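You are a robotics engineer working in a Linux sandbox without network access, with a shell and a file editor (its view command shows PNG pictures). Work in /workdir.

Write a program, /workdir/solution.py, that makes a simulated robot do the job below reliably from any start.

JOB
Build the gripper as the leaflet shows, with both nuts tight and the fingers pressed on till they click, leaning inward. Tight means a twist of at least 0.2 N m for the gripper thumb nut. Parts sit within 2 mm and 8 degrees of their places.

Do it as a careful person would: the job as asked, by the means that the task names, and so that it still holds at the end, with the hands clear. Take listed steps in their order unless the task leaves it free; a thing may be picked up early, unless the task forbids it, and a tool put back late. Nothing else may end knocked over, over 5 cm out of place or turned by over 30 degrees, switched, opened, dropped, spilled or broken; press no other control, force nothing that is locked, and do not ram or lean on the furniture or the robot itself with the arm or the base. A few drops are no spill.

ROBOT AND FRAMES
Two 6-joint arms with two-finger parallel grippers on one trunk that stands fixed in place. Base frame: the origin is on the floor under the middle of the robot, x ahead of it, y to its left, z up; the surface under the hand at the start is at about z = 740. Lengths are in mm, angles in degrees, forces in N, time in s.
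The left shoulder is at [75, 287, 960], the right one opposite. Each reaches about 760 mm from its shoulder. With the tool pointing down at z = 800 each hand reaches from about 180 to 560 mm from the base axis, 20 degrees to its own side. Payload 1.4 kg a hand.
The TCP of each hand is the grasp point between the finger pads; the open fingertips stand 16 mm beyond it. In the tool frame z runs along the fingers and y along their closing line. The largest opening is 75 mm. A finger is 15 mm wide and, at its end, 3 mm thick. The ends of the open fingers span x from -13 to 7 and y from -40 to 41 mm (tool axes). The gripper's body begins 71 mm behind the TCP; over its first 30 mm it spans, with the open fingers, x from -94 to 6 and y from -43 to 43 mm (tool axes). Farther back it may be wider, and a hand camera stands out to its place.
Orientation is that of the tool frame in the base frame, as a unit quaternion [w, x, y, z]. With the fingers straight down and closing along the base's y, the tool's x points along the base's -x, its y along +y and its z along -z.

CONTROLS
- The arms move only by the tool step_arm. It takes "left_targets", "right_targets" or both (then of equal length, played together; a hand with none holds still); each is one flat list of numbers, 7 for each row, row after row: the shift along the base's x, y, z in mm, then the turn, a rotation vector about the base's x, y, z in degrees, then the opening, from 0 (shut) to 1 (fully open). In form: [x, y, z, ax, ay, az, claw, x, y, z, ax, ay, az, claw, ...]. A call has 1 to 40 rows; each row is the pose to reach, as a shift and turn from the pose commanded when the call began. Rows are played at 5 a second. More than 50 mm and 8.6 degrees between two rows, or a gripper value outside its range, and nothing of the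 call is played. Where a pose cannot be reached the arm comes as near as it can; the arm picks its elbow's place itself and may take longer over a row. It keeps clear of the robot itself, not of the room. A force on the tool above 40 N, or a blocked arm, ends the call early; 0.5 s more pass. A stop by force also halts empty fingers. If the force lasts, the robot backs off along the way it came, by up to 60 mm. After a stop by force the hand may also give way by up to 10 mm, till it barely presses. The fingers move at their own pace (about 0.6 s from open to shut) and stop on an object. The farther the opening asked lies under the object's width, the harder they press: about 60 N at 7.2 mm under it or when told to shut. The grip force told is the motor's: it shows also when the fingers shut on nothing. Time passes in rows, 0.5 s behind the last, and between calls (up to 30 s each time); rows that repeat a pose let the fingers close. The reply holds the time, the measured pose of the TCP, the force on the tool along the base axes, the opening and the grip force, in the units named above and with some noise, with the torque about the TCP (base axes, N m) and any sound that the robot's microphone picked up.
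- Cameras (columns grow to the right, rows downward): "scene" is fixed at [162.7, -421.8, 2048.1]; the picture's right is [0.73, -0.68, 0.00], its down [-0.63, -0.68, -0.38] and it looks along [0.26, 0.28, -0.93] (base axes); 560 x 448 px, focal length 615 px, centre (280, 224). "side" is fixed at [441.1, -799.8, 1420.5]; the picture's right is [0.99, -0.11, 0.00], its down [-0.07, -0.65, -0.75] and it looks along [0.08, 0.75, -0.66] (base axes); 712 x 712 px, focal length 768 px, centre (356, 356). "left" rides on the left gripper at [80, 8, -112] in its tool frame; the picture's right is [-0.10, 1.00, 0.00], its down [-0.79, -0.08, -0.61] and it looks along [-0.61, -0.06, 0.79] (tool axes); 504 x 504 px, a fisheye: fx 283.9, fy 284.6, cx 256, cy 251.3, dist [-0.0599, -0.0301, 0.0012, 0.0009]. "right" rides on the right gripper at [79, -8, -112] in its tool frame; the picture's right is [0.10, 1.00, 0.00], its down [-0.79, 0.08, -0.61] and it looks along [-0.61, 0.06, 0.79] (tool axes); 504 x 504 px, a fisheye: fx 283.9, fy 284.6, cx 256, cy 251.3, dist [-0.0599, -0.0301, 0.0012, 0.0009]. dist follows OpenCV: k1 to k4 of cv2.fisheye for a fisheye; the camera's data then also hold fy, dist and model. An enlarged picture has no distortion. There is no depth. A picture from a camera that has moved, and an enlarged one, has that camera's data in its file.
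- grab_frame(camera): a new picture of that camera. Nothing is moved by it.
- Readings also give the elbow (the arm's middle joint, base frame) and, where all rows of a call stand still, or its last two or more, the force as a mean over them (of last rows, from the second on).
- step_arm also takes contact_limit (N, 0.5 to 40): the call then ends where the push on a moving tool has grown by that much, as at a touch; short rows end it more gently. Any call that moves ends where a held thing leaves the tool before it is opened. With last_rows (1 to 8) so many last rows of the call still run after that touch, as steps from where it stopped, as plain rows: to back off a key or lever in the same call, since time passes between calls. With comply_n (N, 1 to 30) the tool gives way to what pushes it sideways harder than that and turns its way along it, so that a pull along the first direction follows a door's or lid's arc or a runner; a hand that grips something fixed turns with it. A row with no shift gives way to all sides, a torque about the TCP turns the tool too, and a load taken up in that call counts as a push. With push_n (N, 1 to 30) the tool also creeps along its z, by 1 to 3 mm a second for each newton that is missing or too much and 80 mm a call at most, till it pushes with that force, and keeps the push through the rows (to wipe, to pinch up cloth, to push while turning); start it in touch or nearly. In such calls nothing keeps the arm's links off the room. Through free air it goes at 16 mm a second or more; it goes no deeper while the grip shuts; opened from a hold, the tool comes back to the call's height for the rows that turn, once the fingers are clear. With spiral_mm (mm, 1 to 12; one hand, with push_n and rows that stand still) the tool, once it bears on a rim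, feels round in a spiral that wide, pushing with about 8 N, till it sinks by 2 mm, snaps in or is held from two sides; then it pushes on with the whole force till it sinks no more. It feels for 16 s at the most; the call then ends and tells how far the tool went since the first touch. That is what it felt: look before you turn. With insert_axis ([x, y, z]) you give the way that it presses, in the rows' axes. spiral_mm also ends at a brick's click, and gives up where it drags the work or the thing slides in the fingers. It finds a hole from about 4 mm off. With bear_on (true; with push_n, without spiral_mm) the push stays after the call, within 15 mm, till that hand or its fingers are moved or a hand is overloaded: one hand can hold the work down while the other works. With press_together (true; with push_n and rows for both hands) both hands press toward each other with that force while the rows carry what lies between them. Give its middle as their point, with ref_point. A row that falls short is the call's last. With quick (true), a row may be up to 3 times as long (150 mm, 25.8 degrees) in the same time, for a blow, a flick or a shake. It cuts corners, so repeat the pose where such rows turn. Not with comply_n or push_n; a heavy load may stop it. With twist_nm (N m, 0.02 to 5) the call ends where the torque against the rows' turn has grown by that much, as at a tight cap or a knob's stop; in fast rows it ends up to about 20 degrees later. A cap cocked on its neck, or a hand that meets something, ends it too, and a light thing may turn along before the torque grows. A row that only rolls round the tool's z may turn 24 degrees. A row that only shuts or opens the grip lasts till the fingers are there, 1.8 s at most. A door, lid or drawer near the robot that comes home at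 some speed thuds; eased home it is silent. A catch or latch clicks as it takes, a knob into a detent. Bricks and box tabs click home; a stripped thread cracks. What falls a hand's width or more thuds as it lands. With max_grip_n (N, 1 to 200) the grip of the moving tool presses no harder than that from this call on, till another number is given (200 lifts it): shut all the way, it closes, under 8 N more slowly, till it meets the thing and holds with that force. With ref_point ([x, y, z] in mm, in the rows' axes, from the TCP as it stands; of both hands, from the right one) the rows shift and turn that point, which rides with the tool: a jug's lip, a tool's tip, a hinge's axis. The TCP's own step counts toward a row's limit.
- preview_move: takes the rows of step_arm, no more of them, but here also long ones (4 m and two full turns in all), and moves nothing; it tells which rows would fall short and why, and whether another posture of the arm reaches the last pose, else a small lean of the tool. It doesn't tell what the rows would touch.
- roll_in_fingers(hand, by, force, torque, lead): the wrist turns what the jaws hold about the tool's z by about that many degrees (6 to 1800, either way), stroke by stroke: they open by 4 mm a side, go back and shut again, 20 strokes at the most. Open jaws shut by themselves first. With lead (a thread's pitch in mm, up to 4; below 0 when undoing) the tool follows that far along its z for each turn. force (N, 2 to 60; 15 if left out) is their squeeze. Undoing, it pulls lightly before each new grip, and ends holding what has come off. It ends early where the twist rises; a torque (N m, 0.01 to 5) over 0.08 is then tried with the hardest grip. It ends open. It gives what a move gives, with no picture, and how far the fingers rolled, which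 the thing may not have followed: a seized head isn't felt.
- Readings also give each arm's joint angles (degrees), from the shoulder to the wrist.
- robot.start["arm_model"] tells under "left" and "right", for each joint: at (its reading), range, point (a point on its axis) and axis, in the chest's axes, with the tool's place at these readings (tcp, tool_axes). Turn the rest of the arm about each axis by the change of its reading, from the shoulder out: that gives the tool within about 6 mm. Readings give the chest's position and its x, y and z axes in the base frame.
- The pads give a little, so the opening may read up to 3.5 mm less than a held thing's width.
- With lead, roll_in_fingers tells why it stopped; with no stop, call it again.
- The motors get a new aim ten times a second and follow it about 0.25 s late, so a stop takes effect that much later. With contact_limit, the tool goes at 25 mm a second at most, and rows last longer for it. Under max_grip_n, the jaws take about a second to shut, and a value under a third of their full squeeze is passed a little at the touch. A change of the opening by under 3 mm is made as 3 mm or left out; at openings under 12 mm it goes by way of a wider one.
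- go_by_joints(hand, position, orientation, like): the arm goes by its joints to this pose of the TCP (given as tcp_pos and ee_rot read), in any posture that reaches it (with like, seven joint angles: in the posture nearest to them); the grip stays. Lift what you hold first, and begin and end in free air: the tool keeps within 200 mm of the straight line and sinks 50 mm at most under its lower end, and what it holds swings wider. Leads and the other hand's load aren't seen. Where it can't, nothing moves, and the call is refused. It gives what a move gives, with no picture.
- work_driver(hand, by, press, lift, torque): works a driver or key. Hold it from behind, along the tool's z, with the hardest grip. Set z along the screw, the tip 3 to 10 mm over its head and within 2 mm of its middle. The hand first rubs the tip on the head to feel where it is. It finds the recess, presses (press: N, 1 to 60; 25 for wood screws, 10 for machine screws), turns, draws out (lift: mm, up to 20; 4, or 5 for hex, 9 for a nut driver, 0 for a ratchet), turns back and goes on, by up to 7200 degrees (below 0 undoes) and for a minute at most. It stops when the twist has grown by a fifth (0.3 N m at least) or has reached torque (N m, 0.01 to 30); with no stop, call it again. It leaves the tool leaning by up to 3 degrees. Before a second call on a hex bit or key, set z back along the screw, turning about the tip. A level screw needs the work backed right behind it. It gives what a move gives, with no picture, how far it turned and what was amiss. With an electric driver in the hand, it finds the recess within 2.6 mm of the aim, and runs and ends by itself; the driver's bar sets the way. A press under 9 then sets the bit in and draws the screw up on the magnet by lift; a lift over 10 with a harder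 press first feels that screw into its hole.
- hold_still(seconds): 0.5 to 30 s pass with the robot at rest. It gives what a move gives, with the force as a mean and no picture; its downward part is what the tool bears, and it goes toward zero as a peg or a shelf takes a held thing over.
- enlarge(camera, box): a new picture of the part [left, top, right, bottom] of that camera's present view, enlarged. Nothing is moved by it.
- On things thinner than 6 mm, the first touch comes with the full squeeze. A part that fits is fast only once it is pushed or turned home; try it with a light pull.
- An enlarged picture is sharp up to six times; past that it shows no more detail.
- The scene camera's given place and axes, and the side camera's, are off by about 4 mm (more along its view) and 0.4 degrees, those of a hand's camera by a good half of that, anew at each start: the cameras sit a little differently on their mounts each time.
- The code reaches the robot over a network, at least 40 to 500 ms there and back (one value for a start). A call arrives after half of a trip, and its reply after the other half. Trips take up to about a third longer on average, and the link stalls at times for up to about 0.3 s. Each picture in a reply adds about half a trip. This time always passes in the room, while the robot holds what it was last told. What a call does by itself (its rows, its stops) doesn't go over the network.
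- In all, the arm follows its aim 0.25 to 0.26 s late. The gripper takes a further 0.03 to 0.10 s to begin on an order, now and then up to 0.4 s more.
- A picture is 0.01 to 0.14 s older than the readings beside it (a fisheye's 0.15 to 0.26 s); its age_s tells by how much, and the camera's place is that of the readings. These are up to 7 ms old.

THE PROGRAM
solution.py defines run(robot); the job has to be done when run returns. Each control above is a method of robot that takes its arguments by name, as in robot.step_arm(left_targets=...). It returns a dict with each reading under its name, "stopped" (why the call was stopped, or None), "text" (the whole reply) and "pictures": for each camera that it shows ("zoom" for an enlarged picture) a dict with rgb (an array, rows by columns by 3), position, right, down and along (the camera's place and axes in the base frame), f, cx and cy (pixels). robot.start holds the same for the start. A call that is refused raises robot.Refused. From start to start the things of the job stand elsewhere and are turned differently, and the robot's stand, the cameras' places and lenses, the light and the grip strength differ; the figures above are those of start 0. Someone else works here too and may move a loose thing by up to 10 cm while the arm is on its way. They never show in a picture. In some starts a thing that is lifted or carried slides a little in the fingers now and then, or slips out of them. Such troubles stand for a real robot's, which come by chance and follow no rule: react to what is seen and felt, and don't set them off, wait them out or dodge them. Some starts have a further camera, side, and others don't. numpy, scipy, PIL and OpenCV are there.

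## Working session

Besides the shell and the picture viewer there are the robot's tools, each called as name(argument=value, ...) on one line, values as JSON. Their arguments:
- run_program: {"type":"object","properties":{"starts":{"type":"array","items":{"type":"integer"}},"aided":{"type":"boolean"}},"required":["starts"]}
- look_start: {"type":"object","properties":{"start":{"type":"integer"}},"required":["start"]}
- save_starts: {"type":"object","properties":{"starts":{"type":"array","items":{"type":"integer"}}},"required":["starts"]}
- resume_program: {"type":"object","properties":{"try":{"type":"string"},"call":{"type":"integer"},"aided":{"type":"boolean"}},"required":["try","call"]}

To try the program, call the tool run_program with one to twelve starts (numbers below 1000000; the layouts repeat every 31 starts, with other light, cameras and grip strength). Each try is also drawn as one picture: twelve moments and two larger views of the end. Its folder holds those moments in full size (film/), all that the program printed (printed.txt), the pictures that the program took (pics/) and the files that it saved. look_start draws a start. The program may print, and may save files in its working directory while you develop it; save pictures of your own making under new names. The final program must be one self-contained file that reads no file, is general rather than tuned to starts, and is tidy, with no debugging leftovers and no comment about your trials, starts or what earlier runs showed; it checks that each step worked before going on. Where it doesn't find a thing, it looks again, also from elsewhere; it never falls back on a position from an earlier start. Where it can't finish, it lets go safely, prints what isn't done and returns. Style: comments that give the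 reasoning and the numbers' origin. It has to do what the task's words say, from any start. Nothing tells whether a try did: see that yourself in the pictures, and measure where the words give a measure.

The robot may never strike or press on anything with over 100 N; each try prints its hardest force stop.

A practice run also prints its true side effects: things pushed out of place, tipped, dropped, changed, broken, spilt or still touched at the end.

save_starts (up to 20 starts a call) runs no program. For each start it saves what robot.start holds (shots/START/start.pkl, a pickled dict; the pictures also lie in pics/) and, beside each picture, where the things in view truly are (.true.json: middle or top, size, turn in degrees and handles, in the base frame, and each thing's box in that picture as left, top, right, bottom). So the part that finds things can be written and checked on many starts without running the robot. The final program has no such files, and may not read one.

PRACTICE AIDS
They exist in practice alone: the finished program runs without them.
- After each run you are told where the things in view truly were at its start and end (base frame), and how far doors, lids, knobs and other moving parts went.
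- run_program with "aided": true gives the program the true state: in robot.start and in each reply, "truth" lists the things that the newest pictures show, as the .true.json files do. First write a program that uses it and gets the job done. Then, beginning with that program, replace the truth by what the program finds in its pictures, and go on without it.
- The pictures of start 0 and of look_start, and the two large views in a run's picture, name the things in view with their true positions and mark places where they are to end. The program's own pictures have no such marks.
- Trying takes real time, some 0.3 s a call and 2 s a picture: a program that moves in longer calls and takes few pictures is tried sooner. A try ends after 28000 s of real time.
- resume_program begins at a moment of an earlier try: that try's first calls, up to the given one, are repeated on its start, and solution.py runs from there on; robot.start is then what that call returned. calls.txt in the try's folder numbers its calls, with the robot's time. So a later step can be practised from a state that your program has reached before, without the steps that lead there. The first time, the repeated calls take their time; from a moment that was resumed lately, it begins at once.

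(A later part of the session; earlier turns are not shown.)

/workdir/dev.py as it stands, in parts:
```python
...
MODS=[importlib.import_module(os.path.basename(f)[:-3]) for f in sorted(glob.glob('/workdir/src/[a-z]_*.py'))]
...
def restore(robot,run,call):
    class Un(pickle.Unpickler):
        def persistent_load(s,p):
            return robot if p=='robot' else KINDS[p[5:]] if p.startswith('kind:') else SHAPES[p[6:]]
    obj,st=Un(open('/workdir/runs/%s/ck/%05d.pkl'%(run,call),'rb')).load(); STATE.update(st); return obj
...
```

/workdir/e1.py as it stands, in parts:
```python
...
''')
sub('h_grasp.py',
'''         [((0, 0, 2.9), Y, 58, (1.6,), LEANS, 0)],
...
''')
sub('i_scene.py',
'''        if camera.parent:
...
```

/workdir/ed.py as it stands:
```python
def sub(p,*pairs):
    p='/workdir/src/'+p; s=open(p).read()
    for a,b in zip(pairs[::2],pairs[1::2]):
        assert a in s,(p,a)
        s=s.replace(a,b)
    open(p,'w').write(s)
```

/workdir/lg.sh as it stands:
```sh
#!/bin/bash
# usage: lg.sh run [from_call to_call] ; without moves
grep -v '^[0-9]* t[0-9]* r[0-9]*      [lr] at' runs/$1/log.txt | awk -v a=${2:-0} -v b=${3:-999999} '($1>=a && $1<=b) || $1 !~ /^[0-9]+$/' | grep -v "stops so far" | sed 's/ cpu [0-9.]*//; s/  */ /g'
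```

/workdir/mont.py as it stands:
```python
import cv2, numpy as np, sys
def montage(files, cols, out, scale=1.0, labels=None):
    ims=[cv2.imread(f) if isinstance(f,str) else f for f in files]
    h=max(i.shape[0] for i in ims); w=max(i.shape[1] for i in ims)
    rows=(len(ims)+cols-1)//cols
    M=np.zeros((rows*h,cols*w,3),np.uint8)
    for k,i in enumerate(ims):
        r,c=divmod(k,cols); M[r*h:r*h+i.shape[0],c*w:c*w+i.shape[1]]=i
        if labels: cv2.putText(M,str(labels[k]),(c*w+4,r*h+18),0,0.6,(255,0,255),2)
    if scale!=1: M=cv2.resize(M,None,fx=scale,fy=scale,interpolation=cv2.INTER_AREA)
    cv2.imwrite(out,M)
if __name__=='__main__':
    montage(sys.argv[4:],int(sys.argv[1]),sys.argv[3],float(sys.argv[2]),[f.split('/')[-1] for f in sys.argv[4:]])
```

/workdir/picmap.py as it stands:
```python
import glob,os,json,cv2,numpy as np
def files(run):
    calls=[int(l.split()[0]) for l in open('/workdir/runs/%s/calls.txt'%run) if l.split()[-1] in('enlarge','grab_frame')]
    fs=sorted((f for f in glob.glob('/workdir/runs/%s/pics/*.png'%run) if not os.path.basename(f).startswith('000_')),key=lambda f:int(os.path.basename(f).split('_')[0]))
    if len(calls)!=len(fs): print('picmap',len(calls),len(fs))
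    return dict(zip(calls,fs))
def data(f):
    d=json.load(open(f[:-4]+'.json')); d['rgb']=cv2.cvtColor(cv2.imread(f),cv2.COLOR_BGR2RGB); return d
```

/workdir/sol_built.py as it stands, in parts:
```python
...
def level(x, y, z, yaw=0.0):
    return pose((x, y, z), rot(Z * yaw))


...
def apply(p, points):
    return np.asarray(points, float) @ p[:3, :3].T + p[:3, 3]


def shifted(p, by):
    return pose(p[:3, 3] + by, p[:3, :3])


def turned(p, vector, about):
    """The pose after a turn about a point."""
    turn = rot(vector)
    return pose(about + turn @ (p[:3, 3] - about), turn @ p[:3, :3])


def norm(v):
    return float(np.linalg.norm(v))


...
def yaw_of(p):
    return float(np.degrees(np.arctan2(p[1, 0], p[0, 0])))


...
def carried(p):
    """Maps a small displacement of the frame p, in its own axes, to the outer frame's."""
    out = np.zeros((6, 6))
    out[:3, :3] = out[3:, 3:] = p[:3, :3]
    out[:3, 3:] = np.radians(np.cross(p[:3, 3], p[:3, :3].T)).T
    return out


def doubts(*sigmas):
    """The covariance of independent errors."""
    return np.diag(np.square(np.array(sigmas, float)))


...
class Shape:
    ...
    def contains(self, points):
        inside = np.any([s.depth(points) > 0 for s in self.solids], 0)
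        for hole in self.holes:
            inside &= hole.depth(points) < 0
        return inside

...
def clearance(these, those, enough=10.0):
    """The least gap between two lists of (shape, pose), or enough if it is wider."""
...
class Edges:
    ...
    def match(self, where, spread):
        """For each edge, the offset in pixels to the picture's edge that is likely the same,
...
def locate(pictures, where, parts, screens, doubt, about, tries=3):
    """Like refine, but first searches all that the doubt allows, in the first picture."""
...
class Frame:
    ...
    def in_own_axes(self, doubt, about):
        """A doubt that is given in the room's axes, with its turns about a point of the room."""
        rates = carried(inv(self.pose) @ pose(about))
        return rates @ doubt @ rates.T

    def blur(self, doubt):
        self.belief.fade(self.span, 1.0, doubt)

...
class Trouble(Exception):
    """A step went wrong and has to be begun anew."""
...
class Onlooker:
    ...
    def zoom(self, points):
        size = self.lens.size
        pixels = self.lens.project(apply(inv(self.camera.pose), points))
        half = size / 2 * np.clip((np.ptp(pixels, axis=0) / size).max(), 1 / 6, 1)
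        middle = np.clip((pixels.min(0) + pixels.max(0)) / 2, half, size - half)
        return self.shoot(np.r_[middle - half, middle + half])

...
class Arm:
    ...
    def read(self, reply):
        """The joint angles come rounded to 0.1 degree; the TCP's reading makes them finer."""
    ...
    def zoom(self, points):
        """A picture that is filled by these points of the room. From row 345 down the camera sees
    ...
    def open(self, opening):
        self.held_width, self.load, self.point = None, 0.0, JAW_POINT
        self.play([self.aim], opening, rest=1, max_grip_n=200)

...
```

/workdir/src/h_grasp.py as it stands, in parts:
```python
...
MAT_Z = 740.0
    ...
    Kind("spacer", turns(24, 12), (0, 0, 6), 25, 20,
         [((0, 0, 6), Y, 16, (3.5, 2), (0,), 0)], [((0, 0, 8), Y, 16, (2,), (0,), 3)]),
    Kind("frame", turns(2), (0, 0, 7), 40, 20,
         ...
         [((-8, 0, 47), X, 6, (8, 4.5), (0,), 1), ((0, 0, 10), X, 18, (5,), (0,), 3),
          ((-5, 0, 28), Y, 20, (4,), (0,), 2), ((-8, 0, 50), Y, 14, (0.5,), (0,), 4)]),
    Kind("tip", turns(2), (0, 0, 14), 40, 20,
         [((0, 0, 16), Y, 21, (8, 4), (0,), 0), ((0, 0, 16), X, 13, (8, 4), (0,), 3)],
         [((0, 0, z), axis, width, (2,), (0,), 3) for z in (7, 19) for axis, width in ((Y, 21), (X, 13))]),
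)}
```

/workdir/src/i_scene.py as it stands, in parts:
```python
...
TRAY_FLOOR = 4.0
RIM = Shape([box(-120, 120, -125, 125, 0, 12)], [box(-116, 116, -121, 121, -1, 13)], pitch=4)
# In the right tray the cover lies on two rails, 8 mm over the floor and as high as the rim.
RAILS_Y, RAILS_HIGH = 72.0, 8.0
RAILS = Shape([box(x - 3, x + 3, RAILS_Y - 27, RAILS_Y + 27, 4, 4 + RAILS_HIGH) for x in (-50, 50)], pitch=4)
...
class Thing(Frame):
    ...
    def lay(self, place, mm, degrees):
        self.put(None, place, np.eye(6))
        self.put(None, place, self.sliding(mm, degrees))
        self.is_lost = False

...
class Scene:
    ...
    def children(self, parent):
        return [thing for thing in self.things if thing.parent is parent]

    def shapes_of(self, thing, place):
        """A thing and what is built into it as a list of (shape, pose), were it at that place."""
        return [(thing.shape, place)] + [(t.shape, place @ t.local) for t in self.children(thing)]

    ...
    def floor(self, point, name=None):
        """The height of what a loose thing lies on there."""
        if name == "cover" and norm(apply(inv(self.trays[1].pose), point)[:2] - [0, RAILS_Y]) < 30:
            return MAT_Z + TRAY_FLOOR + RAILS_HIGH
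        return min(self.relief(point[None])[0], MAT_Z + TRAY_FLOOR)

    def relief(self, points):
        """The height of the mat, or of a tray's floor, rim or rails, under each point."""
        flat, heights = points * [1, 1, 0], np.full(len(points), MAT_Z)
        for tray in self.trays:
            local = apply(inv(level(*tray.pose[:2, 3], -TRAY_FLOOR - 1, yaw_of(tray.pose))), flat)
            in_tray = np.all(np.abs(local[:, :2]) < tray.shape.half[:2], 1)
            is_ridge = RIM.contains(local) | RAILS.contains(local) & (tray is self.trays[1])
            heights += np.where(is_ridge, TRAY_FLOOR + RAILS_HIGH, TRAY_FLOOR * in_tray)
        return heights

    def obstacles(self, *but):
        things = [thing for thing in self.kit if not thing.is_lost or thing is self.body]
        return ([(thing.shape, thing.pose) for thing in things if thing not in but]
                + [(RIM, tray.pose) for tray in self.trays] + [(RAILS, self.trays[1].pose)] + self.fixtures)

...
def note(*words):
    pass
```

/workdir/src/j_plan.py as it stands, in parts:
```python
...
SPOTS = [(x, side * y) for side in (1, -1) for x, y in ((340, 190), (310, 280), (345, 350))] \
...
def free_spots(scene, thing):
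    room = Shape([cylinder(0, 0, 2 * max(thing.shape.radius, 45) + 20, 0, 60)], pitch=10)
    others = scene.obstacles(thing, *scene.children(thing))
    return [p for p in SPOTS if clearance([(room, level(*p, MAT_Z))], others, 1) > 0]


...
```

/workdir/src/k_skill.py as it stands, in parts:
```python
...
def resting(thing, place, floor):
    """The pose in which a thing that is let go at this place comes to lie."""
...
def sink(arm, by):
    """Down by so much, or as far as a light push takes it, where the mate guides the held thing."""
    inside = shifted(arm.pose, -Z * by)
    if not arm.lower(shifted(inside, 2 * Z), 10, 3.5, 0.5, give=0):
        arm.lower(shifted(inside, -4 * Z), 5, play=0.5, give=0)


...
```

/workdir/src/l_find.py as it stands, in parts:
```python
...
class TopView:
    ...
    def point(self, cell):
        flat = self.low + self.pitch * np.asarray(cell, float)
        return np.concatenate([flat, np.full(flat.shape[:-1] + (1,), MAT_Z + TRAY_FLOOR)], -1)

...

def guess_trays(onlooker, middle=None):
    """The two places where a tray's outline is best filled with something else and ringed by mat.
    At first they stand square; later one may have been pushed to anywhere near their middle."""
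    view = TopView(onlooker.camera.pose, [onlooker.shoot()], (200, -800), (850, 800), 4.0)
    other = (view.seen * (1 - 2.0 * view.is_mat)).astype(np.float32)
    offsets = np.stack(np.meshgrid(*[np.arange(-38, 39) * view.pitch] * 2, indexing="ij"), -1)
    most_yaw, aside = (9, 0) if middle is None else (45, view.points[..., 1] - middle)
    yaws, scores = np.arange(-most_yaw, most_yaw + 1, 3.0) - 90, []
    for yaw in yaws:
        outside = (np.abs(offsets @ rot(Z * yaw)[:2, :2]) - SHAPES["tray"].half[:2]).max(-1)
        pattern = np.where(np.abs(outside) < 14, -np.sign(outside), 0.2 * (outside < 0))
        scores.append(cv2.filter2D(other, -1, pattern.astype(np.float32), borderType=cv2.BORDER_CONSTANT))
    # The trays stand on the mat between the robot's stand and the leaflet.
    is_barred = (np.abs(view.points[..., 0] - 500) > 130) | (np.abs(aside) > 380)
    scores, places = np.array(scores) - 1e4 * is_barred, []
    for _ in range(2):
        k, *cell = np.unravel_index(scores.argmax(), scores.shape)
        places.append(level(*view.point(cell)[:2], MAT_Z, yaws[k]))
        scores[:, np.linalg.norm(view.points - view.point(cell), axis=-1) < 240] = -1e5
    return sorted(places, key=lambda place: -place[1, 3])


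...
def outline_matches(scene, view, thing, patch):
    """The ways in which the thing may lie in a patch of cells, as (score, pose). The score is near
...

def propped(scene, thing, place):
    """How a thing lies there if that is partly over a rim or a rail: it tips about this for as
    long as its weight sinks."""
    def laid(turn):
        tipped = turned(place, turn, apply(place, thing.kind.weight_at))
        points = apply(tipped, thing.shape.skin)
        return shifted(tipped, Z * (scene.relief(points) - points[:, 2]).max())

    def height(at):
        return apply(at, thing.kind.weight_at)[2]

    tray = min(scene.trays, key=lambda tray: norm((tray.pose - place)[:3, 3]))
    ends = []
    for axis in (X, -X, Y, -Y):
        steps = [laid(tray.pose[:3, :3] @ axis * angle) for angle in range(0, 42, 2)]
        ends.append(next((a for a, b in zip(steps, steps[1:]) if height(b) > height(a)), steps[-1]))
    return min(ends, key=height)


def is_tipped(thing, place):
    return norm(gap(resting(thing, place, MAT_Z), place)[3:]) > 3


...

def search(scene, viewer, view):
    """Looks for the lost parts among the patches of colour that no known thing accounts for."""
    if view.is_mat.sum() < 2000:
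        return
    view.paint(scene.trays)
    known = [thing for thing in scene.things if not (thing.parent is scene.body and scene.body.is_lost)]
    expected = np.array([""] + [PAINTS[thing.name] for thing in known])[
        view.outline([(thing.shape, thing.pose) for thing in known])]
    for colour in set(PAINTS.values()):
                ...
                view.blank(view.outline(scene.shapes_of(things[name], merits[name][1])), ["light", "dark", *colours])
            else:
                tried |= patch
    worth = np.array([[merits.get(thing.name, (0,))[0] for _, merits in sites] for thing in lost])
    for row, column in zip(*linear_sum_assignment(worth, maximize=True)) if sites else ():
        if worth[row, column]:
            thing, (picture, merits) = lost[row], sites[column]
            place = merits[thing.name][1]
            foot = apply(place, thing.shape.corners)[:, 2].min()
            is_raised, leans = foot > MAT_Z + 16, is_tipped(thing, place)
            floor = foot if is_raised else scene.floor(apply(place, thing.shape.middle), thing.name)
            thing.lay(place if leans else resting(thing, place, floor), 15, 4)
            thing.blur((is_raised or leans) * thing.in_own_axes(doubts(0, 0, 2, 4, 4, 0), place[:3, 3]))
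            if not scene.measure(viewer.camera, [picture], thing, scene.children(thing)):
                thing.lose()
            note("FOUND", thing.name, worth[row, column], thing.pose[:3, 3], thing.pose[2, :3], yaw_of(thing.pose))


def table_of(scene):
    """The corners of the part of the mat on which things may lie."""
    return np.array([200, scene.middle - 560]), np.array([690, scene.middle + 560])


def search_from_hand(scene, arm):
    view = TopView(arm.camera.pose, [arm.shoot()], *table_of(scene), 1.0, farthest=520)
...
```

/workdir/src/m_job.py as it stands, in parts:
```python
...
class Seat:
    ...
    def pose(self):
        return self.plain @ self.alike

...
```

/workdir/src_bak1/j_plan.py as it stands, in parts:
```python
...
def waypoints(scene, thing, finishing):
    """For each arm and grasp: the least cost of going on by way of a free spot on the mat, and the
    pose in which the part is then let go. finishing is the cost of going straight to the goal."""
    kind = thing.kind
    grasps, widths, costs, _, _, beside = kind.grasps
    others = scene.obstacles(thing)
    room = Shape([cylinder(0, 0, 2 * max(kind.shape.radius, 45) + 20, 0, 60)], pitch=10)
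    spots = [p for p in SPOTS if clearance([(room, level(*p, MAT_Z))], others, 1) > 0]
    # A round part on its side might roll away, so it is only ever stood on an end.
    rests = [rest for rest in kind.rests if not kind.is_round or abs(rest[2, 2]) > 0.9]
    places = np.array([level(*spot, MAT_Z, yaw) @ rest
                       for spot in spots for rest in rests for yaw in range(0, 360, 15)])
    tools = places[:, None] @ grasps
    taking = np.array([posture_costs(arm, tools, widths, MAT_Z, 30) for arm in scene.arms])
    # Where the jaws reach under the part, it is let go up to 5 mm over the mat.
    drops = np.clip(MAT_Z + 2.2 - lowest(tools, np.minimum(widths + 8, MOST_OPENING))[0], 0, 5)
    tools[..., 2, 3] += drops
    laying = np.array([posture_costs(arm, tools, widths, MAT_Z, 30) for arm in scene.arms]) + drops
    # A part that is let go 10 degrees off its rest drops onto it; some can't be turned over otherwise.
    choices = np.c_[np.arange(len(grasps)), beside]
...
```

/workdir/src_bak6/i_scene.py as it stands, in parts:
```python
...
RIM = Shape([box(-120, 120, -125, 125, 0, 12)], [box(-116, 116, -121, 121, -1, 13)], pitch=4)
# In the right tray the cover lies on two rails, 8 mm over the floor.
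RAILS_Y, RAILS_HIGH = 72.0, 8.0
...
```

```bash
cd /workdir; grep -A14 EXC runs/036_start1012/log.txt | tail -12 | cut -c1-160; for s in 1009 1013; do echo == $s; grep -E "DROP|FOUND|TRUTH|TROUBLE|PLAN|LOST|CHECKPOINT|GAVE" runs/036_start$s/log.txt | awk '$1>60' | cut -d' ' -f1,4- | cut -c1-230; done
```

```text
         ~^^^^^^^^^^^^^^
  File "solution.py", line 23, in run
    try: insist(scene,take_it)
         ~~~~~~^^^^^^^^^^^^^^^
  File "/workdir/src/m_job.py", line 445, in insist
    return step(scene, *arguments)
  File "solution.py", line 17, in take_it
    try: tr=bring(scene,name,goals,10)
            ~~~~~^^^^^^^^^^^^^^^^^^^^^
  File "/workdir/src/m_job.py", line 113, in bring
    transfers = [plan(scene, thing, goals, rise) for thing in things]
                 ~~~~^^^^^^^^^^^^^^^^^^^^^^^^^^^
== 1009
78 DROP servo [418.89 247.97 792.04]
90 FOUND servo 1.09 [422.50 246.19 747.89] [-0.37 -0.02 0.93] 165.75
109 LOST []
109   TRUTH servo [405.0, 243.0, 772.0] yaw 164.00 tilt 23 z [739.0, 804.0] belief [412.89 246.03 772.28] yaw 165.12 tilt 22.47
109 CHECKPOINT 109 cycle servo 1
109 PLAN servo left cost 1.50 width 20.00 goal 1 tilt 22.47 0.00
164 CHECKPOINT 164 cycle finger 0
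164 PLAN finger right cost 20.00 width 6.00 goal None tilt 40.01 50.00
192 TROUBLE it slipped out of the fingers
192 CHECKPOINT 192 trouble
202 FOUND finger 0.94 [570.47 -169.54 752.89] [0.99 -0.00 0.16] -41.09
221 PLAN finger right cost 27.88 width 14.00 goal None tilt 20.50 60.00
269 PLAN finger right cost 0.00 width 20.00 goal 0 tilt 0.01 0.00
297 DROP finger [494.33 -126.44 794.20]
308 FOUND finger 0.91 [475.02 -104.78 755.49] [-0.94 -0.00 -0.35] -59.43
327 LOST []
327   TRUTH finger [459.0, -78.0, 748.0] yaw -59.00 tilt 111 z [727.0, 769.0] belief [463.94 -83.35 747.73] yaw -59.52 tilt 110.75
327 CHECKPOINT 327 cycle finger 1
327 TROUBLE neither hand can take the finger
327 CHECKPOINT 327 trouble
357 FOUND finger 0.98 [477.94 -106.96 755.50] [-0.94 -0.00 -0.35] -59.66
357 TROUBLE neither hand can take the finger
357 CHECKPOINT 357 trouble
387 FOUND finger 0.98 [477.84 -106.78 755.50] [-0.94 -0.00 -0.35] -59.69
387 TROUBLE neither hand can take the finger
387 CHECKPOINT 387 trouble
417 FOUND finger 0.98 [477.83 -106.66 755.50] [-0.94 -0.00 -0.35] -59.61
417 TROUBLE neither hand can take the finger
417 CHECKPOINT 417 trouble
447 FOUND finger 0.97 [477.81 -106.54 755.50] [-0.94 -0.00 -0.35] -59.60
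447 TROUBLE neither hand can take the finger
447 CHECKPOINT 447 trouble
477 FOUND finger 0.98 [477.72 -106.47 755.50] [-0.94 -0.00 -0.35] -59.67
477 TROUBLE neither hand can take the finger
477 CHECKPOINT 477 trouble
507 FOUND finger 0.97 [477.66 -106.40 755.50] [-0.94 -0.00 -0.35] -59.64
507 GAVE UP finger
507 CHECKPOINT 507 cycle spacer 0
507 PLAN spacer left cost 0.00 width 16.00 goal 0 tilt 0.01 0.00
526 DROP spacer [439.45 153.81 781.48]
535 FOUND spacer 1.00 [486.44 158.89 744.00] [0.00 -0.00 1.00] -5.79
554 LOST []
554   TRUTH spacer [479.0, 164.0, 760.0] yaw -154.00 tilt 0 z [754.0, 766.0] belief [486.18 163.38 750.01] yaw -5.79 tilt 0.01
554 CHECKPOINT 554 cycle spacer 1
554 TROUBLE neither hand can take the spacer
554 CHECKPOINT 554 trouble
583 FOUND spacer 1.12 [486.08 163.63 744.00] [0.00 -0.00 1.00] -12.63
583 TROUBLE neither hand can take the spacer
583 CHECKPOINT 583 trouble
612 FOUND spacer 1.11 [485.99 163.58 744.00] [0.00 -0.00 1.00] -18.34
612 TROUBLE neither hand can take the spacer
612 CHECKPOINT 612 trouble
641 FOUND spacer 1.14 [485.81 163.67 744.00] [0.00 -0.00 1.00] -12.64
641 TROUBLE neither hand can take the spacer
641 CHECKPOINT 641 trouble
670 FOUND spacer 1.11 [485.77 163.77 744.00] [0.00 0.00 1.00] -26.08
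670 TROUBLE neither hand can take the spacer
670 CHECKPOINT 670 trouble
699 FOUND spacer 1.11 [485.83 163.77 744.00] [0.00 -0.00 1.00] -9.67
699 TROUBLE neither hand can take the spacer
699 CHECKPOINT 699 trouble
728 FOUND spacer 1.12 [485.84 163.72 744.00] [0.00 -0.00 1.00] -17.02
728 GAVE UP spacer
728 CHECKPOINT 728 cycle finger 0
728 PLAN finger right cost 35.34 width 6.00 goal None tilt 10.03 10.00
730 TROUBLE the finger isn't where it was
730 CHECKPOINT 730 trouble
738 FOUND finger 1.01 [455.12 -241.27 754.00] [0.00 1.00 0.00] 48.52
756 PLAN finger right cost 37.67 width 18.00 goal None tilt 20.02 20.00
803 PLAN finger right cost 20.00 width 6.00 goal None tilt 29.99 60.00
847 PLAN finger right cost 0.00 width 20.00 goal 0 tilt 0.00 0.00
874 DROP finger [474.82 -118.49 783.14]
921 LOST [np.str_('finger')]
921   TRUTH finger [479.0, -103.0, 771.0] yaw 22.00 tilt 35 z [740.0, 803.0] belief [470.90 -119.95 808.41] yaw 17.34 tilt 0.52
921 CHECKPOINT 921 cycle finger 1
952 TROUBLE no finger is seen
952 CHECKPOINT 952 trouble
1025 TROUBLE no finger is seen
1025 CHECKPOINT 1025 trouble
1095 TROUBLE no finger is seen
1095 CHECKPOINT 1095 trouble
== 1013
71 DROP servo [516.05 122.87 784.78]
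81 FOUND servo 1.18 [510.49 106.37 760.00] [-1.00 -0.00 -0.00] 146.85
100 LOST []
100   TRUTH servo [504.0, 75.0, 760.0] yaw 78.00 tilt 90 z [740.0, 780.0] belief [504.82 80.58 760.00] yaw 74.01 tilt 90.01
100 CHECKPOINT 100 cycle servo 1
100 PLAN servo right cost 20.93 width 20.00 goal None tilt 40.01 50.00
151 PLAN servo right cost 0.00 width 20.00 goal 0 tilt 0.00 0.00
198 CHECKPOINT 198 cycle frame 0
198 PLAN frame left cost 18.17 width 6.60 goal None tilt 4.07 4.00
241 PLAN frame left cost 0.00 width 58.00 goal 0 tilt 0.01 0.00
266 DROP frame [399.96 334.78 796.38]
275 FOUND frame 1.11 [395.11 331.94 761.22] [0.09 -0.09 -0.99] -76.04
294 LOST []
294   TRUTH frame [400.0, 330.0, 756.0] yaw -77.00 tilt 10 z [740.0, 772.0] belief [398.52 333.32 755.02] yaw -76.24 tilt 171.37
294 CHECKPOINT 294 cycle frame 1
294 TROUBLE neither hand can take the frame
294 CHECKPOINT 294 trouble
323 FOUND frame 1.28 [399.84 333.76 746.32] [-0.04 -0.17 0.98] 103.70
323 PLAN frame left cost 0.67 width 58.00 goal 0 tilt 10.02 0.00
346 TROUBLE it slipped out of the fingers
346 CHECKPOINT 346 trouble
356 FOUND frame 1.21 [398.38 333.36 749.09] [-0.02 -0.19 0.98] 103.17
375 PLAN frame left cost 0.67 width 58.00 goal 0 tilt 10.05 0.00
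424 CHECKPOINT 424 cycle finger 0
424 PLAN finger right cost 0.00 width 20.00 goal 0 tilt 0.03 0.00
454 DROP finger [484.48 -139.59 775.27]
493 FOUND finger 0.86 [492.34 -111.13 755.50] [-0.94 0.00 -0.35] -30.43
494 LOST []
494   TRUTH finger [466.0, -103.0, 751.0] yaw -85.00 tilt 111 z [727.0, 775.0] belief [468.59 -97.19 747.75] yaw -30.43 tilt 110.72
494 CHECKPOINT 494 cycle finger 1
494 PLAN finger right cost 47.16 width 14.00 goal None tilt 30.72 60.00
496 TROUBLE the finger isn't where it was
496 CHECKPOINT 496 trouble
504 FOUND finger 0.97 [490.53 -115.60 759.65] [-0.84 0.42 -0.35] -85.31
522 TROUBLE neither hand can take the finger
522 CHECKPOINT 522 trouble
552 FOUND finger 0.89 [490.07 -115.42 759.97] [-0.83 0.43 -0.35] -85.42
552 TROUBLE neither hand can take the finger
552 CHECKPOINT 552 trouble
581 FOUND finger 0.86 [490.19 -112.14 762.08] [0.98 -0.21 -0.02] 60.56
581 PLAN finger right cost 22.21 width 14.00 goal None tilt 33.20 60.00
637 TROUBLE the finger isn't where it was
637 CHECKPOINT 637 trouble
674 FOUND finger 1.09 [309.34 -276.38 748.88] [0.99 0.00 0.16] -58.25
674 PLAN finger right cost 23.32 width 20.00 goal None tilt 40.54 40.00
717 PLAN finger right cost 0.00 width 20.00 goal 3 tilt 0.01 0.00
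765 CHECKPOINT 765 cycle cover 0
```

```bash
cd /workdir; grep -A24 EXC runs/036_start1012/log.txt | tail -13 | cut -c1-160; python - <<'E'
from picmap import files
from mont import montage
import cv2
ims=[];lab=[]
for run,calls in (('036_start1009',(308,535,553,883,884,885)),('036_start1013',(275,504))):
    f=files(run)
    for k in calls:
        k2=min((c for c in f if c>=k))
        ims.append(cv2.resize(cv2.imread(f[k2]),(480,480))); lab.append(k2)
montage(ims,4,'pics/m.png',1.0,lab)
E
./lg.sh 036_start1009 875 921 | grep -E "patch|hyp" | cut -c1-120 | head -70
```

```text
            ~~~~~^^^^^^^^^^^^^^^^^^^^^
  File "/workdir/src/m_job.py", line 113, in bring
    transfers = [plan(scene, thing, goals, rise) for thing in things]
                 ~~~~^^^^^^^^^^^^^^^^^^^^^^^^^^^
  File "/workdir/src/j_plan.py", line 171, in plan
    onward, places = waypoints(scene, thing, putting.min(1))
                     ~~~~~~~~~^^^^^^^^^^^^^^^^^^^^^^^^^^^^^^
  File "/workdir/src/j_plan.py", line 107, in waypoints
    tools = places[:, None] @ grasps
            ~~~~~~~~~~~~~~~~^~~~~~~~
ValueError: matmul: Input operand 1 has a mismatch in its core dimension 0, with gufunc signature (n?,k),(k,m?)->(n?,m?) (size 4 is different from 1)

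464 t573 r469 END
882 t902 r968 patch light 558.00 [425.92 206.43 744.00]
882 t902 r968 patch light 331.00 [588.29 196.43 744.00]
882 t902 r968 patch light 320.00 [485.66 -114.78 744.00]
883 t902 r970 hyp finger 0.66 0.21 186 [479.70 -114.78 740.00] [0.00 0.00 1.00] 24.75
883 t902 r970 hyp finger 0.66 0.20 273 [480.87 -120.28 740.00] [0.00 0.00 1.00] 6.19
883 t902 r970 hyp finger 0.66 0.25 251 [480.89 -119.75 740.00] [0.00 0.00 1.00] -1.07
883 t902 r970 hyp finger 0.57 0.21 233 [477.70 -116.72 740.00] [0.00 0.00 1.00] -56.77
883 t902 r970 hyp finger 0.53 0.25 261 [479.57 -118.52 740.00] [0.00 0.00 1.00] 92.83
883 t902 r970 hyp finger 0.51 0.18 287 [475.05 -116.48 740.00] [0.00 0.00 1.00] 129.96
883 t902 r971 hyp finger 0.50 0.20 246 [494.74 -109.46 750.00] [0.00 -1.00 0.00] 105.20
883 t902 r971 hyp finger 0.49 0.22 247 [491.34 -113.73 750.00] [0.00 1.00 0.00] -62.96
883 t902 r971 hyp finger 0.45 0.20 293 [492.27 -111.43 752.65] [-0.42 -0.90 0.12] 107.02
883 t902 r971 hyp finger 0.44 0.21 304 [489.09 -114.61 751.12] [-0.08 0.98 0.15] -63.35
883 t902 r971 patch light 177.00 [633.00 -131.00 744.00]
883 t902 r971 patch light 138.00 [557.50 -130.00 744.00]
883 t902 r971 patch light 108.00 [421.00 -203.50 744.00]
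883 t902 r971 patch light 99.00 [335.12 246.51 744.00]
883 t902 r971 patch light 97.00 [338.63 225.41 744.00]
912 t910 r1002 patch light 522.00 [299.90 536.84 744.00]
913 t910 r1004 hyp finger 0.82 0.27 262 [298.35 534.18 740.00] [0.00 0.00 1.00] 111.39
913 t910 r1005 hyp finger 0.81 0.28 277 [299.17 534.85 740.00] [0.00 0.00 1.00] 55.70
913 t910 r1005 hyp finger 0.79 0.17 291 [297.98 534.35 740.00] [0.00 0.00 1.00] 80.45
913 t910 r1005 hyp finger 0.76 0.25 263 [296.09 532.24 740.00] [0.00 0.00 1.00] 142.33
913 t910 r1005 hyp finger 0.74 0.18 289 [294.55 530.09 740.00] [0.00 0.00 1.00] 167.09
913 t910 r1005 hyp finger 0.69 0.33 287 [299.04 528.81 740.00] [0.00 0.00 1.00] -32.02
913 t910 r1005 hyp finger 0.67 0.26 303 [289.65 527.69 750.00] [0.00 -1.00 0.00] -56.77
913 t910 r1005 hyp finger 0.66 0.21 321 [286.01 522.49 750.00] [0.00 1.00 0.00] 136.14
913 t910 r1005 hyp finger 0.65 0.22 233 [290.11 527.18 748.88] [0.99 0.00 0.16] -137.22
913 t910 r1005 hyp finger 0.64 0.26 291 [313.40 549.72 750.00] [0.00 1.00 0.00] -38.21
913 t910 r1005 hyp finger 0.64 0.24 319 [289.67 525.42 755.50] [-0.94 0.00 -0.35] -136.68
913 t910 r1005 hyp finger 0.62 0.22 239 [318.80 549.18 755.50] [-0.94 0.00 -0.35] 36.59
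913 t910 r1005 hyp finger 0.61 0.24 283 [318.57 553.50 748.88] [0.99 0.00 0.16] 43.32
913 t910 r1005 hyp finger 0.60 0.21 300 [311.57 542.15 750.00] [0.00 -1.00 0.00] 117.58
913 t910 r1005 patch light 318.00 [484.68 -116.80 744.00]
914 t910 r1008 hyp finger 0.63 0.31 259 [480.68 -115.21 740.00] [0.00 0.00 1.00] 18.57
914 t910 r1008 hyp finger 0.61 0.33 259 [479.20 -116.87 740.00] [0.00 0.00 1.00] -62.96
914 t910 r1008 hyp finger 0.60 0.34 262 [481.82 -118.19 740.00] [0.00 0.00 1.00] -1.07
914 t910 r1008 hyp finger 0.54 0.34 288 [477.69 -114.15 740.00] [0.00 0.00 1.00] 92.83
914 t910 r1008 hyp finger 0.52 0.34 278 [476.41 -115.98 740.00] [0.00 0.00 1.00] -143.41
914 t910 r1008 hyp finger 0.50 0.27 295 [485.59 -129.08 750.00] [0.00 -1.00 0.00] 18.57
914 t910 r1008 hyp finger 0.46 0.34 322 [467.81 -94.10 750.00] [0.00 1.00 0.00] 43.32
914 t910 r1008 hyp finger 0.44 0.31 309 [475.05 -99.15 750.00] [0.00 -1.00 0.00] -161.97
914 t910 r1008 hyp finger 0.44 0.26 276 [487.38 -123.89 750.00] [0.00 1.00 0.00] -131.03
914 t910 r1008 hyp finger 0.45 0.34 330 [484.53 -127.93 761.47] [-0.09 -0.96 -0.26] 17.94
914 t910 r1008 hyp finger 0.41 0.43 141 [466.65 -93.47 751.36] [0.25 0.94 0.24] 45.16
914 t910 r1008 hyp finger 0.39 0.33 283 [472.36 -99.71 750.47] [0.12 -0.93 0.35] -163.16
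918 t910 r1014 patch light 3538.00 [221.11 -322.71 744.00]
919 t910 r1017 hyp finger 0.68 0.06 321 [212.74 -362.96 755.50] [-0.94 0.00 -0.35] -124.30
919 t910 r1017 hyp finger 0.66 0.10 307 [211.25 -365.19 748.88] [0.99 0.00 0.16] -124.84
919 t910 r1017 hyp finger 0.66 0.03 282 [218.68 -292.36 748.88] [0.99 0.00 0.16] 80.45
919 t910 r1017 hyp finger 0.66 0.07 281 [243.12 -307.54 748.88] [0.99 0.00 0.16] 68.07
919 t910 r1017 hyp finger 0.65 0.09 319 [246.27 -308.18 755.50] [-0.94 0.00 -0.35] 61.35
919 t910 r1017 hyp finger 0.65 0.06 320 [217.77 -290.93 755.50] [-0.94 0.00 -0.35] 79.91
919 t910 r1017 hyp finger 0.64 0.06 321 [248.28 -311.28 755.50] [-0.94 0.00 -0.35] 36.59
919 t910 r1017 hyp finger 0.64 0.03 320 [216.05 -362.72 755.50] [-0.94 0.00 -0.35] -87.17
919 t910 r1017 hyp finger 0.64 0.04 308 [218.27 -362.98 748.88] [0.99 0.00 0.16] -81.52
919 t910 r1017 hyp finger 0.63 0.08 281 [248.01 -309.93 748.88] [0.99 0.00 0.16] 43.32
919 t910 r1017 hyp finger 0.63 0.11 321 [213.81 -365.62 750.00] [0.00 1.00 0.00] 154.71
919 t910 r1017 hyp finger 0.62 0.09 316 [209.83 -363.30 750.00] [0.00 -1.00 0.00] -50.58
919 t910 r1017 hyp finger 0.62 0.07 294 [245.77 -307.81 750.00] [0.00 -1.00 0.00] 148.52
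919 t910 r1018 hyp finger 0.62 0.17 288 [217.55 -355.89 740.00] [0.00 0.00 1.00] -118.65
919 t910 r1018 patch light 2572.00 [535.41 363.29 744.00]
919 t910 r1019 patch light 1917.00 [593.28 -122.09 744.00]
919 t910 r1019 patch light 1052.00 [239.46 -272.53 744.00]
920 t910 r1024 hyp finger 0.54 0.17 308 [201.53 -252.79 750.00] [0.00 1.00 0.00] 61.88
920 t910 r1024 hyp finger 0.52 0.16 231 [195.50 -246.44 755.50] [-0.94 0.00 -0.35] 141.79
920 t910 r1024 hyp finger 0.52 0.15 309 [241.94 -280.53 748.88] [0.99 0.00 0.16] -38.21
920 t910 r1024 hyp finger 0.52 0.15 283 [203.44 -257.32 748.88] [0.99 0.00 0.16] 154.71
920 t910 r1024 hyp finger 0.51 0.15 319 [239.58 -279.02 755.50] [-0.94 0.00 -0.35] -37.67
920 t910 r1024 hyp finger 0.51 0.19 298 [248.31 -282.96 750.00] [0.00 1.00 0.00] -118.65
```

View /workdir/pics/m.png

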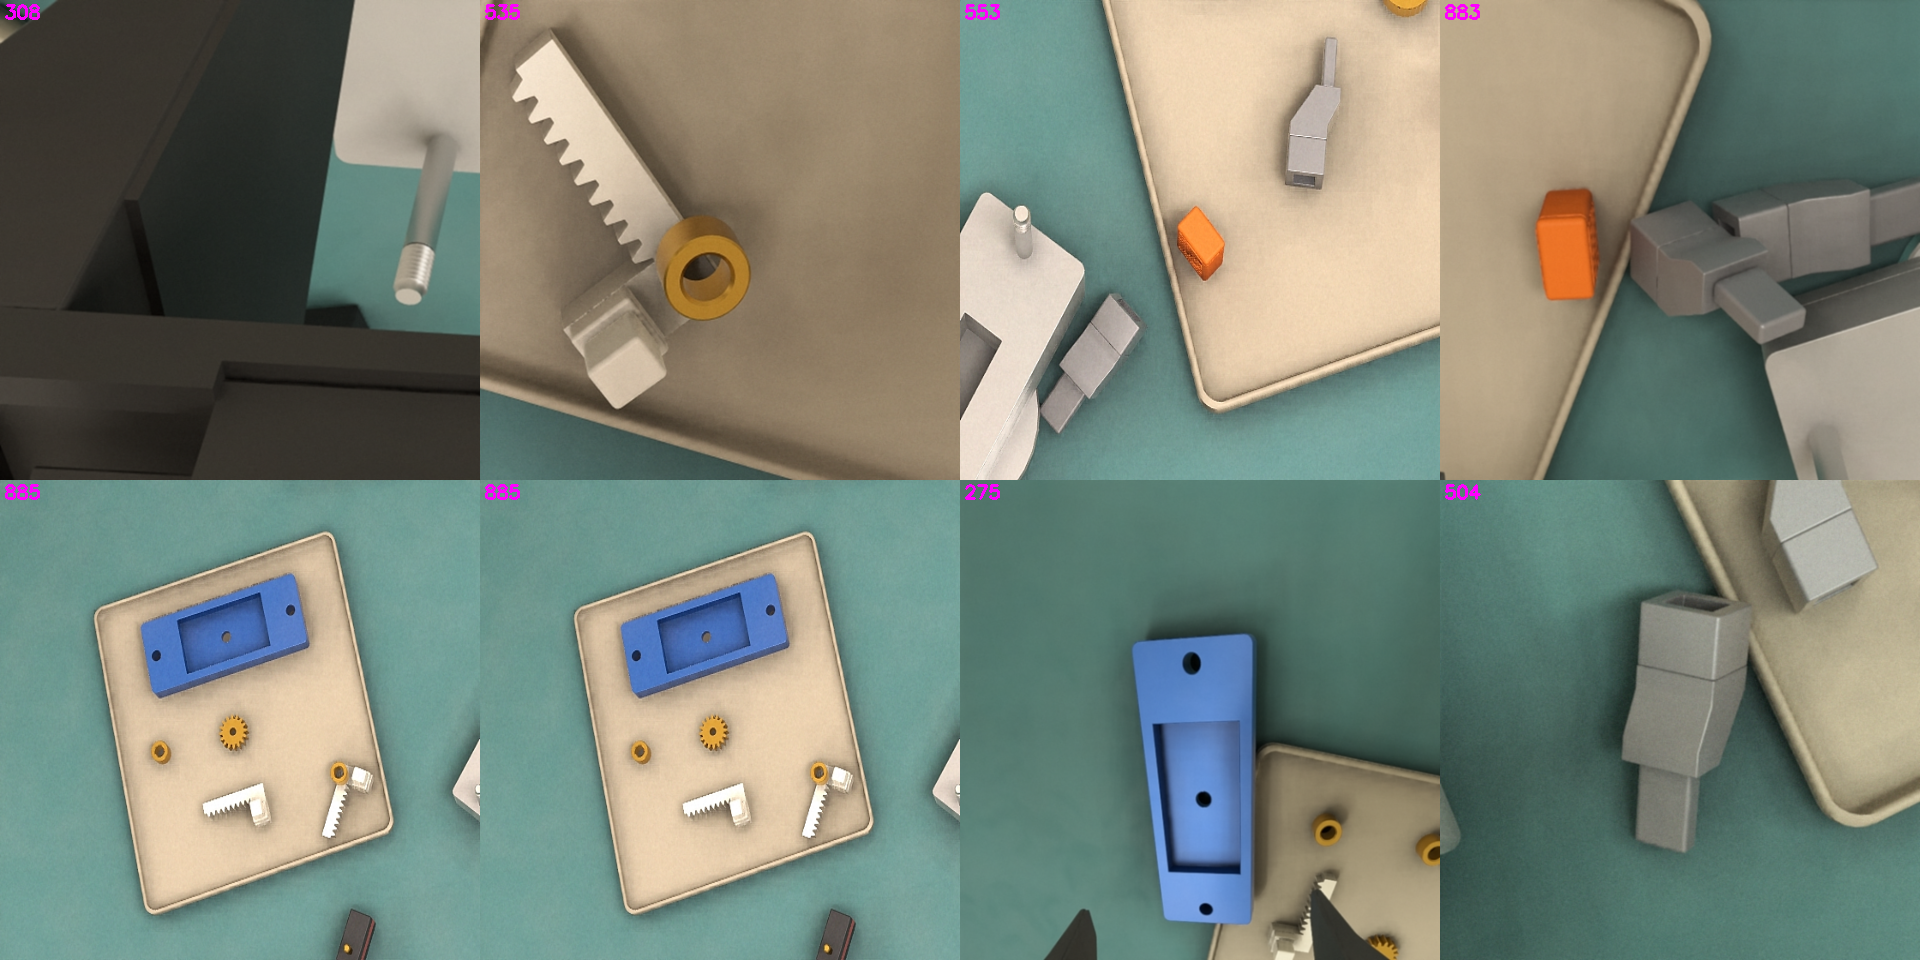

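```bash
cd /workdir; python - <<'E'
from ed import sub
sub('i_scene.py','''        return min(self.relief(point[None])[0], MAT_Z + TRAY_FLOOR)

    def relief(self, points):
        """The height of the mat, or of a tray's floor, rim or rails, under each point."""
        flat, heights = points * [1, 1, 0], np.full(len(points), MAT_Z)
        for tray in self.trays:
            local = apply(inv(level(*tray.pose[:2, 3], -TRAY_FLOOR - 1, yaw_of(tray.pose))), flat)
            in_tray = np.all(np.abs(local[:, :2]) < tray.shape.half[:2], 1)
            is_ridge = RIM.contains(local) | RAILS.contains(local) & (tray is self.trays[1])
            heights += np.where(is_ridge, TRAY_FLOOR + RAILS_HIGH, TRAY_FLOOR * in_tray)
        return heights
''','''        for tray in self.trays:
            if np.all(np.abs(apply(inv(tray.pose), point)[:2]) < tray.shape.half[:2]):
                return MAT_Z + TRAY_FLOOR
        return MAT_Z
''','''8 mm over the floor and as high as the rim.''','''8 mm over the floor.''')
s=open('src/l_find.py').read()
a=s.index('def propped('); b=s.index('def search(scene')
s=s[:a]+'''class Relief:
    """The heights of all that a fallen part may have come to lie on, in cells of 1 mm."""

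    def __init__(self, scene):
        self.low, high = table_of(scene)
        self.heights = np.full(np.int32(high - self.low), MAT_Z, np.float32)
        for tray in scene.trays:
            self.cover(apply(tray.pose, RIM.corners))
            self.cover(apply(tray.pose, RIM.holes[0].corners * [1, 1, 0] + Z * TRAY_FLOOR))
        parts = [(RAILS, scene.trays[1].pose)] + [(thing.shape, thing.pose) for thing in scene.things]
        solids = [apply(place, solid.corners) for shape, place in parts for solid in shape.solids]
        for corners in sorted(solids, key=lambda corners: corners[:, 2].max()):
            self.cover(corners)

    def cells(self, points):
        return np.int32(np.clip(points[:, :2] - self.low + 0.5, 0, np.array(self.heights.shape) - 1))

    def cover(self, corners):
        cv2.fillConvexPoly(self.heights, cv2.convexHull(self.cells(corners)[:, ::-1].copy()), corners[:, 2].max())

    def prop(self, thing, place):
        """Lets a thing down there and tips it for as long as that lets its weight sink. Tells by
        how much this ends higher, and the pose."""
        weight = apply(place, thing.kind.weight_at)

        def laid(turn):
            points = apply(turned(place, turn, weight), thing.shape.skin)
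            return (self.heights[tuple(self.cells(points).T)] - points[:, 2]).max(), tuple(turn)

        best = laid(np.zeros(3))
        for _ in range(20 * (best[0] > 2)):
            best = min(best, *(laid(best[1] + rot(Z * way) @ X * 2) for way in range(0, 360, 20)))
        return best[0], shifted(turned(place, best[1], weight), Z * best[0])

    def leaning(self, thing, place, eye):
        """The pose in which a thing that seems to lie flat there is in fact propped up on something
        else, and so nearer to the eye. None if nothing is under it."""
        if self.prop(thing, place)[0] > 2:
            ray = eye - place[:3, 3]
            tries = [(mm, *self.prop(thing, shifted(place, ray * [1, 1, 0] * mm / ray[2]))) for mm in (3, 7, 11)]
            return min(tries, key=lambda one: abs(one[0] - one[1]))[2]


def examine(scene, viewer, view, things, patch):
    """What a patch may be. Tells an enlarged picture of it, and for some names (merit, pose)."""
    matches = [(score, thing, place) for thing in things
               for score, place in outline_matches(scene, view, thing, patch)]
    if not matches:
        return None, {}
    matches.sort(key=lambda match: -match[0])
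    top, thing, place = matches[0]
    middle, radius = apply(place, thing.shape.middle), thing.shape.radius
    picture = viewer.zoom(middle + (radius + 12) * np.vstack([np.eye(3), -np.eye(3)]))
    merits, relief = {}, Relief(scene)
    for score, thing, flat in matches[:16]:
        if score < top - 0.25 or norm(apply(flat, thing.shape.middle) - middle) > radius:
            continue
        for place, tilt in ((flat, 0.3), (relief.leaning(thing, flat, view.eye), 4)):
            if place is None:
                continue
            axes = carried(pose(turn=place[:3, :3].T))
            doubt = axes @ doubts(2, 2, 0.3, tilt, tilt, 200 / thing.shape.radius) @ axes.T
            fit = locate([picture], inv(viewer.camera.pose) @ place, scene.shapes_of(thing, np.eye(4)),
                         [], doubt, thing.shape.middle)
            place = viewer.camera.pose @ fit.where
            overlap = -clearance([(thing.shape, place)], scene.obstacles(thing), 0)
            # Where it is hard to tell, a part is taken to stand upright and free, as nearly all come.
            merit = (fit.quality + 0.5 * score + 0.05 * (flat[2, 2] > 0.99) - 0.1 * (flat[2, 2] < -0.99)
                     - 0.01 * tilt - 0.1 * (overlap > 2.5))
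            note("    hyp", thing.name, score, fit.quality, fit.count, place[:3, 3], place[2, :3], yaw_of(place), tilt, overlap, merit)
            if fit.quality > 0.4 and merit > merits.get(thing.name, (0.7,))[0]:
                merits[thing.name] = merit, place
    return picture, merits


'''+s[b:]
open('src/l_find.py','w').write(s)
sub('l_find.py','''            foot = apply(place, thing.shape.corners)[:, 2].min()
            is_raised, leans = foot > MAT_Z + 16, is_tipped(thing, place)
            floor = foot if is_raised else scene.floor(apply(place, thing.shape.middle), thing.name)
            thing.lay(place if leans else resting(thing, place, floor), 15, 4)
            thing.blur((is_raised or leans) * thing.in_own_axes(doubts(0, 0, 2, 4, 4, 0), place[:3, 3]))
''','''            flat = resting(thing, place, scene.floor(apply(place, thing.shape.middle), thing.name))
            is_propped = np.abs(gap(flat, place)[2:]).max() > 3
            thing.lay(place if is_propped else flat, 15, 4)
            thing.blur(is_propped * thing.in_own_axes(doubts(0, 0, 2, 4, 4, 0), place[:3, 3]))
''','''def table_of(scene):
    """The corners of the part of the mat on which things may lie."""
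    return np.array([200, scene.middle - 560]), np.array([690, scene.middle + 560])


''','','''def guess_trays(''','''def table_of(scene):
    """The corners of the part of the mat on which things may lie."""
    return np.array([200, scene.middle - 560]), np.array([690, scene.middle + 560])


def guess_trays(''')
sub('j_plan.py','''    return [p for p in SPOTS if clearance([(room, level(*p, MAT_Z))], others, 1) > 0]
''','''    spots = [p for p in SPOTS if clearance([(room, level(*p, MAT_Z))], others, 1) > 0]
    if not spots:
        raise Trouble(f"there is no room on the mat for the {thing.name}")
    return spots
''')
sub('h_grasp.py','''((-8, 0, 50), Y, 14, (0.5,), (0,), 4)]),''','''((-8, 0, 50), Y, 14, (0.5,), (0,), 4),
          ((-7, 0, 28.5), Z, 57, (4, 1), (0,), 8)]),''',
'''for axis, width in ((Y, 21), (X, 13))]),''','''for axis, width in ((Y, 21), (X, 13))]
         + [((0, 0, 13), Z, 26, (3,), (0,), 6)]),''',
'''[((0, 0, 8), Y, 16, (2,), (0,), 3)]),''','''[((0, 0, 8), Y, 16, (2,), (0,), 3), ((0, 0, 6), Z, 12, (5,), (0,), 6)]),''')
E
grep -n "SPOTS\|free_spots" src/*.py; python - <<'E'
from dev import *
for m in MODS: m.note=lambda *a:None
for run,ck in (('035_start1009',None),):
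    import re
    for l in open('runs/%s/log.txt'%run):
        m=re.search(r'CHECKPOINT (\d+) step (\d+) (\w+) (\d)',l)
        if m and m[3] in('servo','frame','cover','finger'):
            sc=restore(None,run,int(m[1])); sc.middle=np.mean([t.pose[1,3] for t in sc.trays])
            th=[t for t in sc.children(None) if t.name==m[3]][0]
            print(m[3],sc.middle,free_spots(sc,th))
E
```

```text
src/j_plan.py:7:SPOTS = [(x, side * y) for side in (1, -1) for x, y in ((340, 190), (310, 280), (345, 350))] \
src/j_plan.py:92:def free_spots(scene, thing):
src/j_plan.py:95:    spots = [p for p in SPOTS if clearance([(room, level(*p, MAT_Z))], others, 1) > 0]
src/j_plan.py:106:    spots = free_spots(scene, thing)
src/k_skill.py:168:                      for spot in free_spots(scene, thing) for yaw in range(-180, 180, 20)])
servo 6.673115043453578 [(340, 190), (310, 280), (345, 350), (340, -190), (310, -280), (345, -350)]
frame -3.841361190145278 [(310, 280), (310, -280)]
cover -5.004403114606703 [(310, 280), (310, -280)]
finger -9.80205708750131 [(340, 190), (310, 280), (345, 350), (340, -190), (310, -280), (345, -350), (450, 0)]
finger -9.94698201159413 [(340, 190), (310, 280), (345, 350), (340, -190), (310, -280), (345, -350), (450, 0)]
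```

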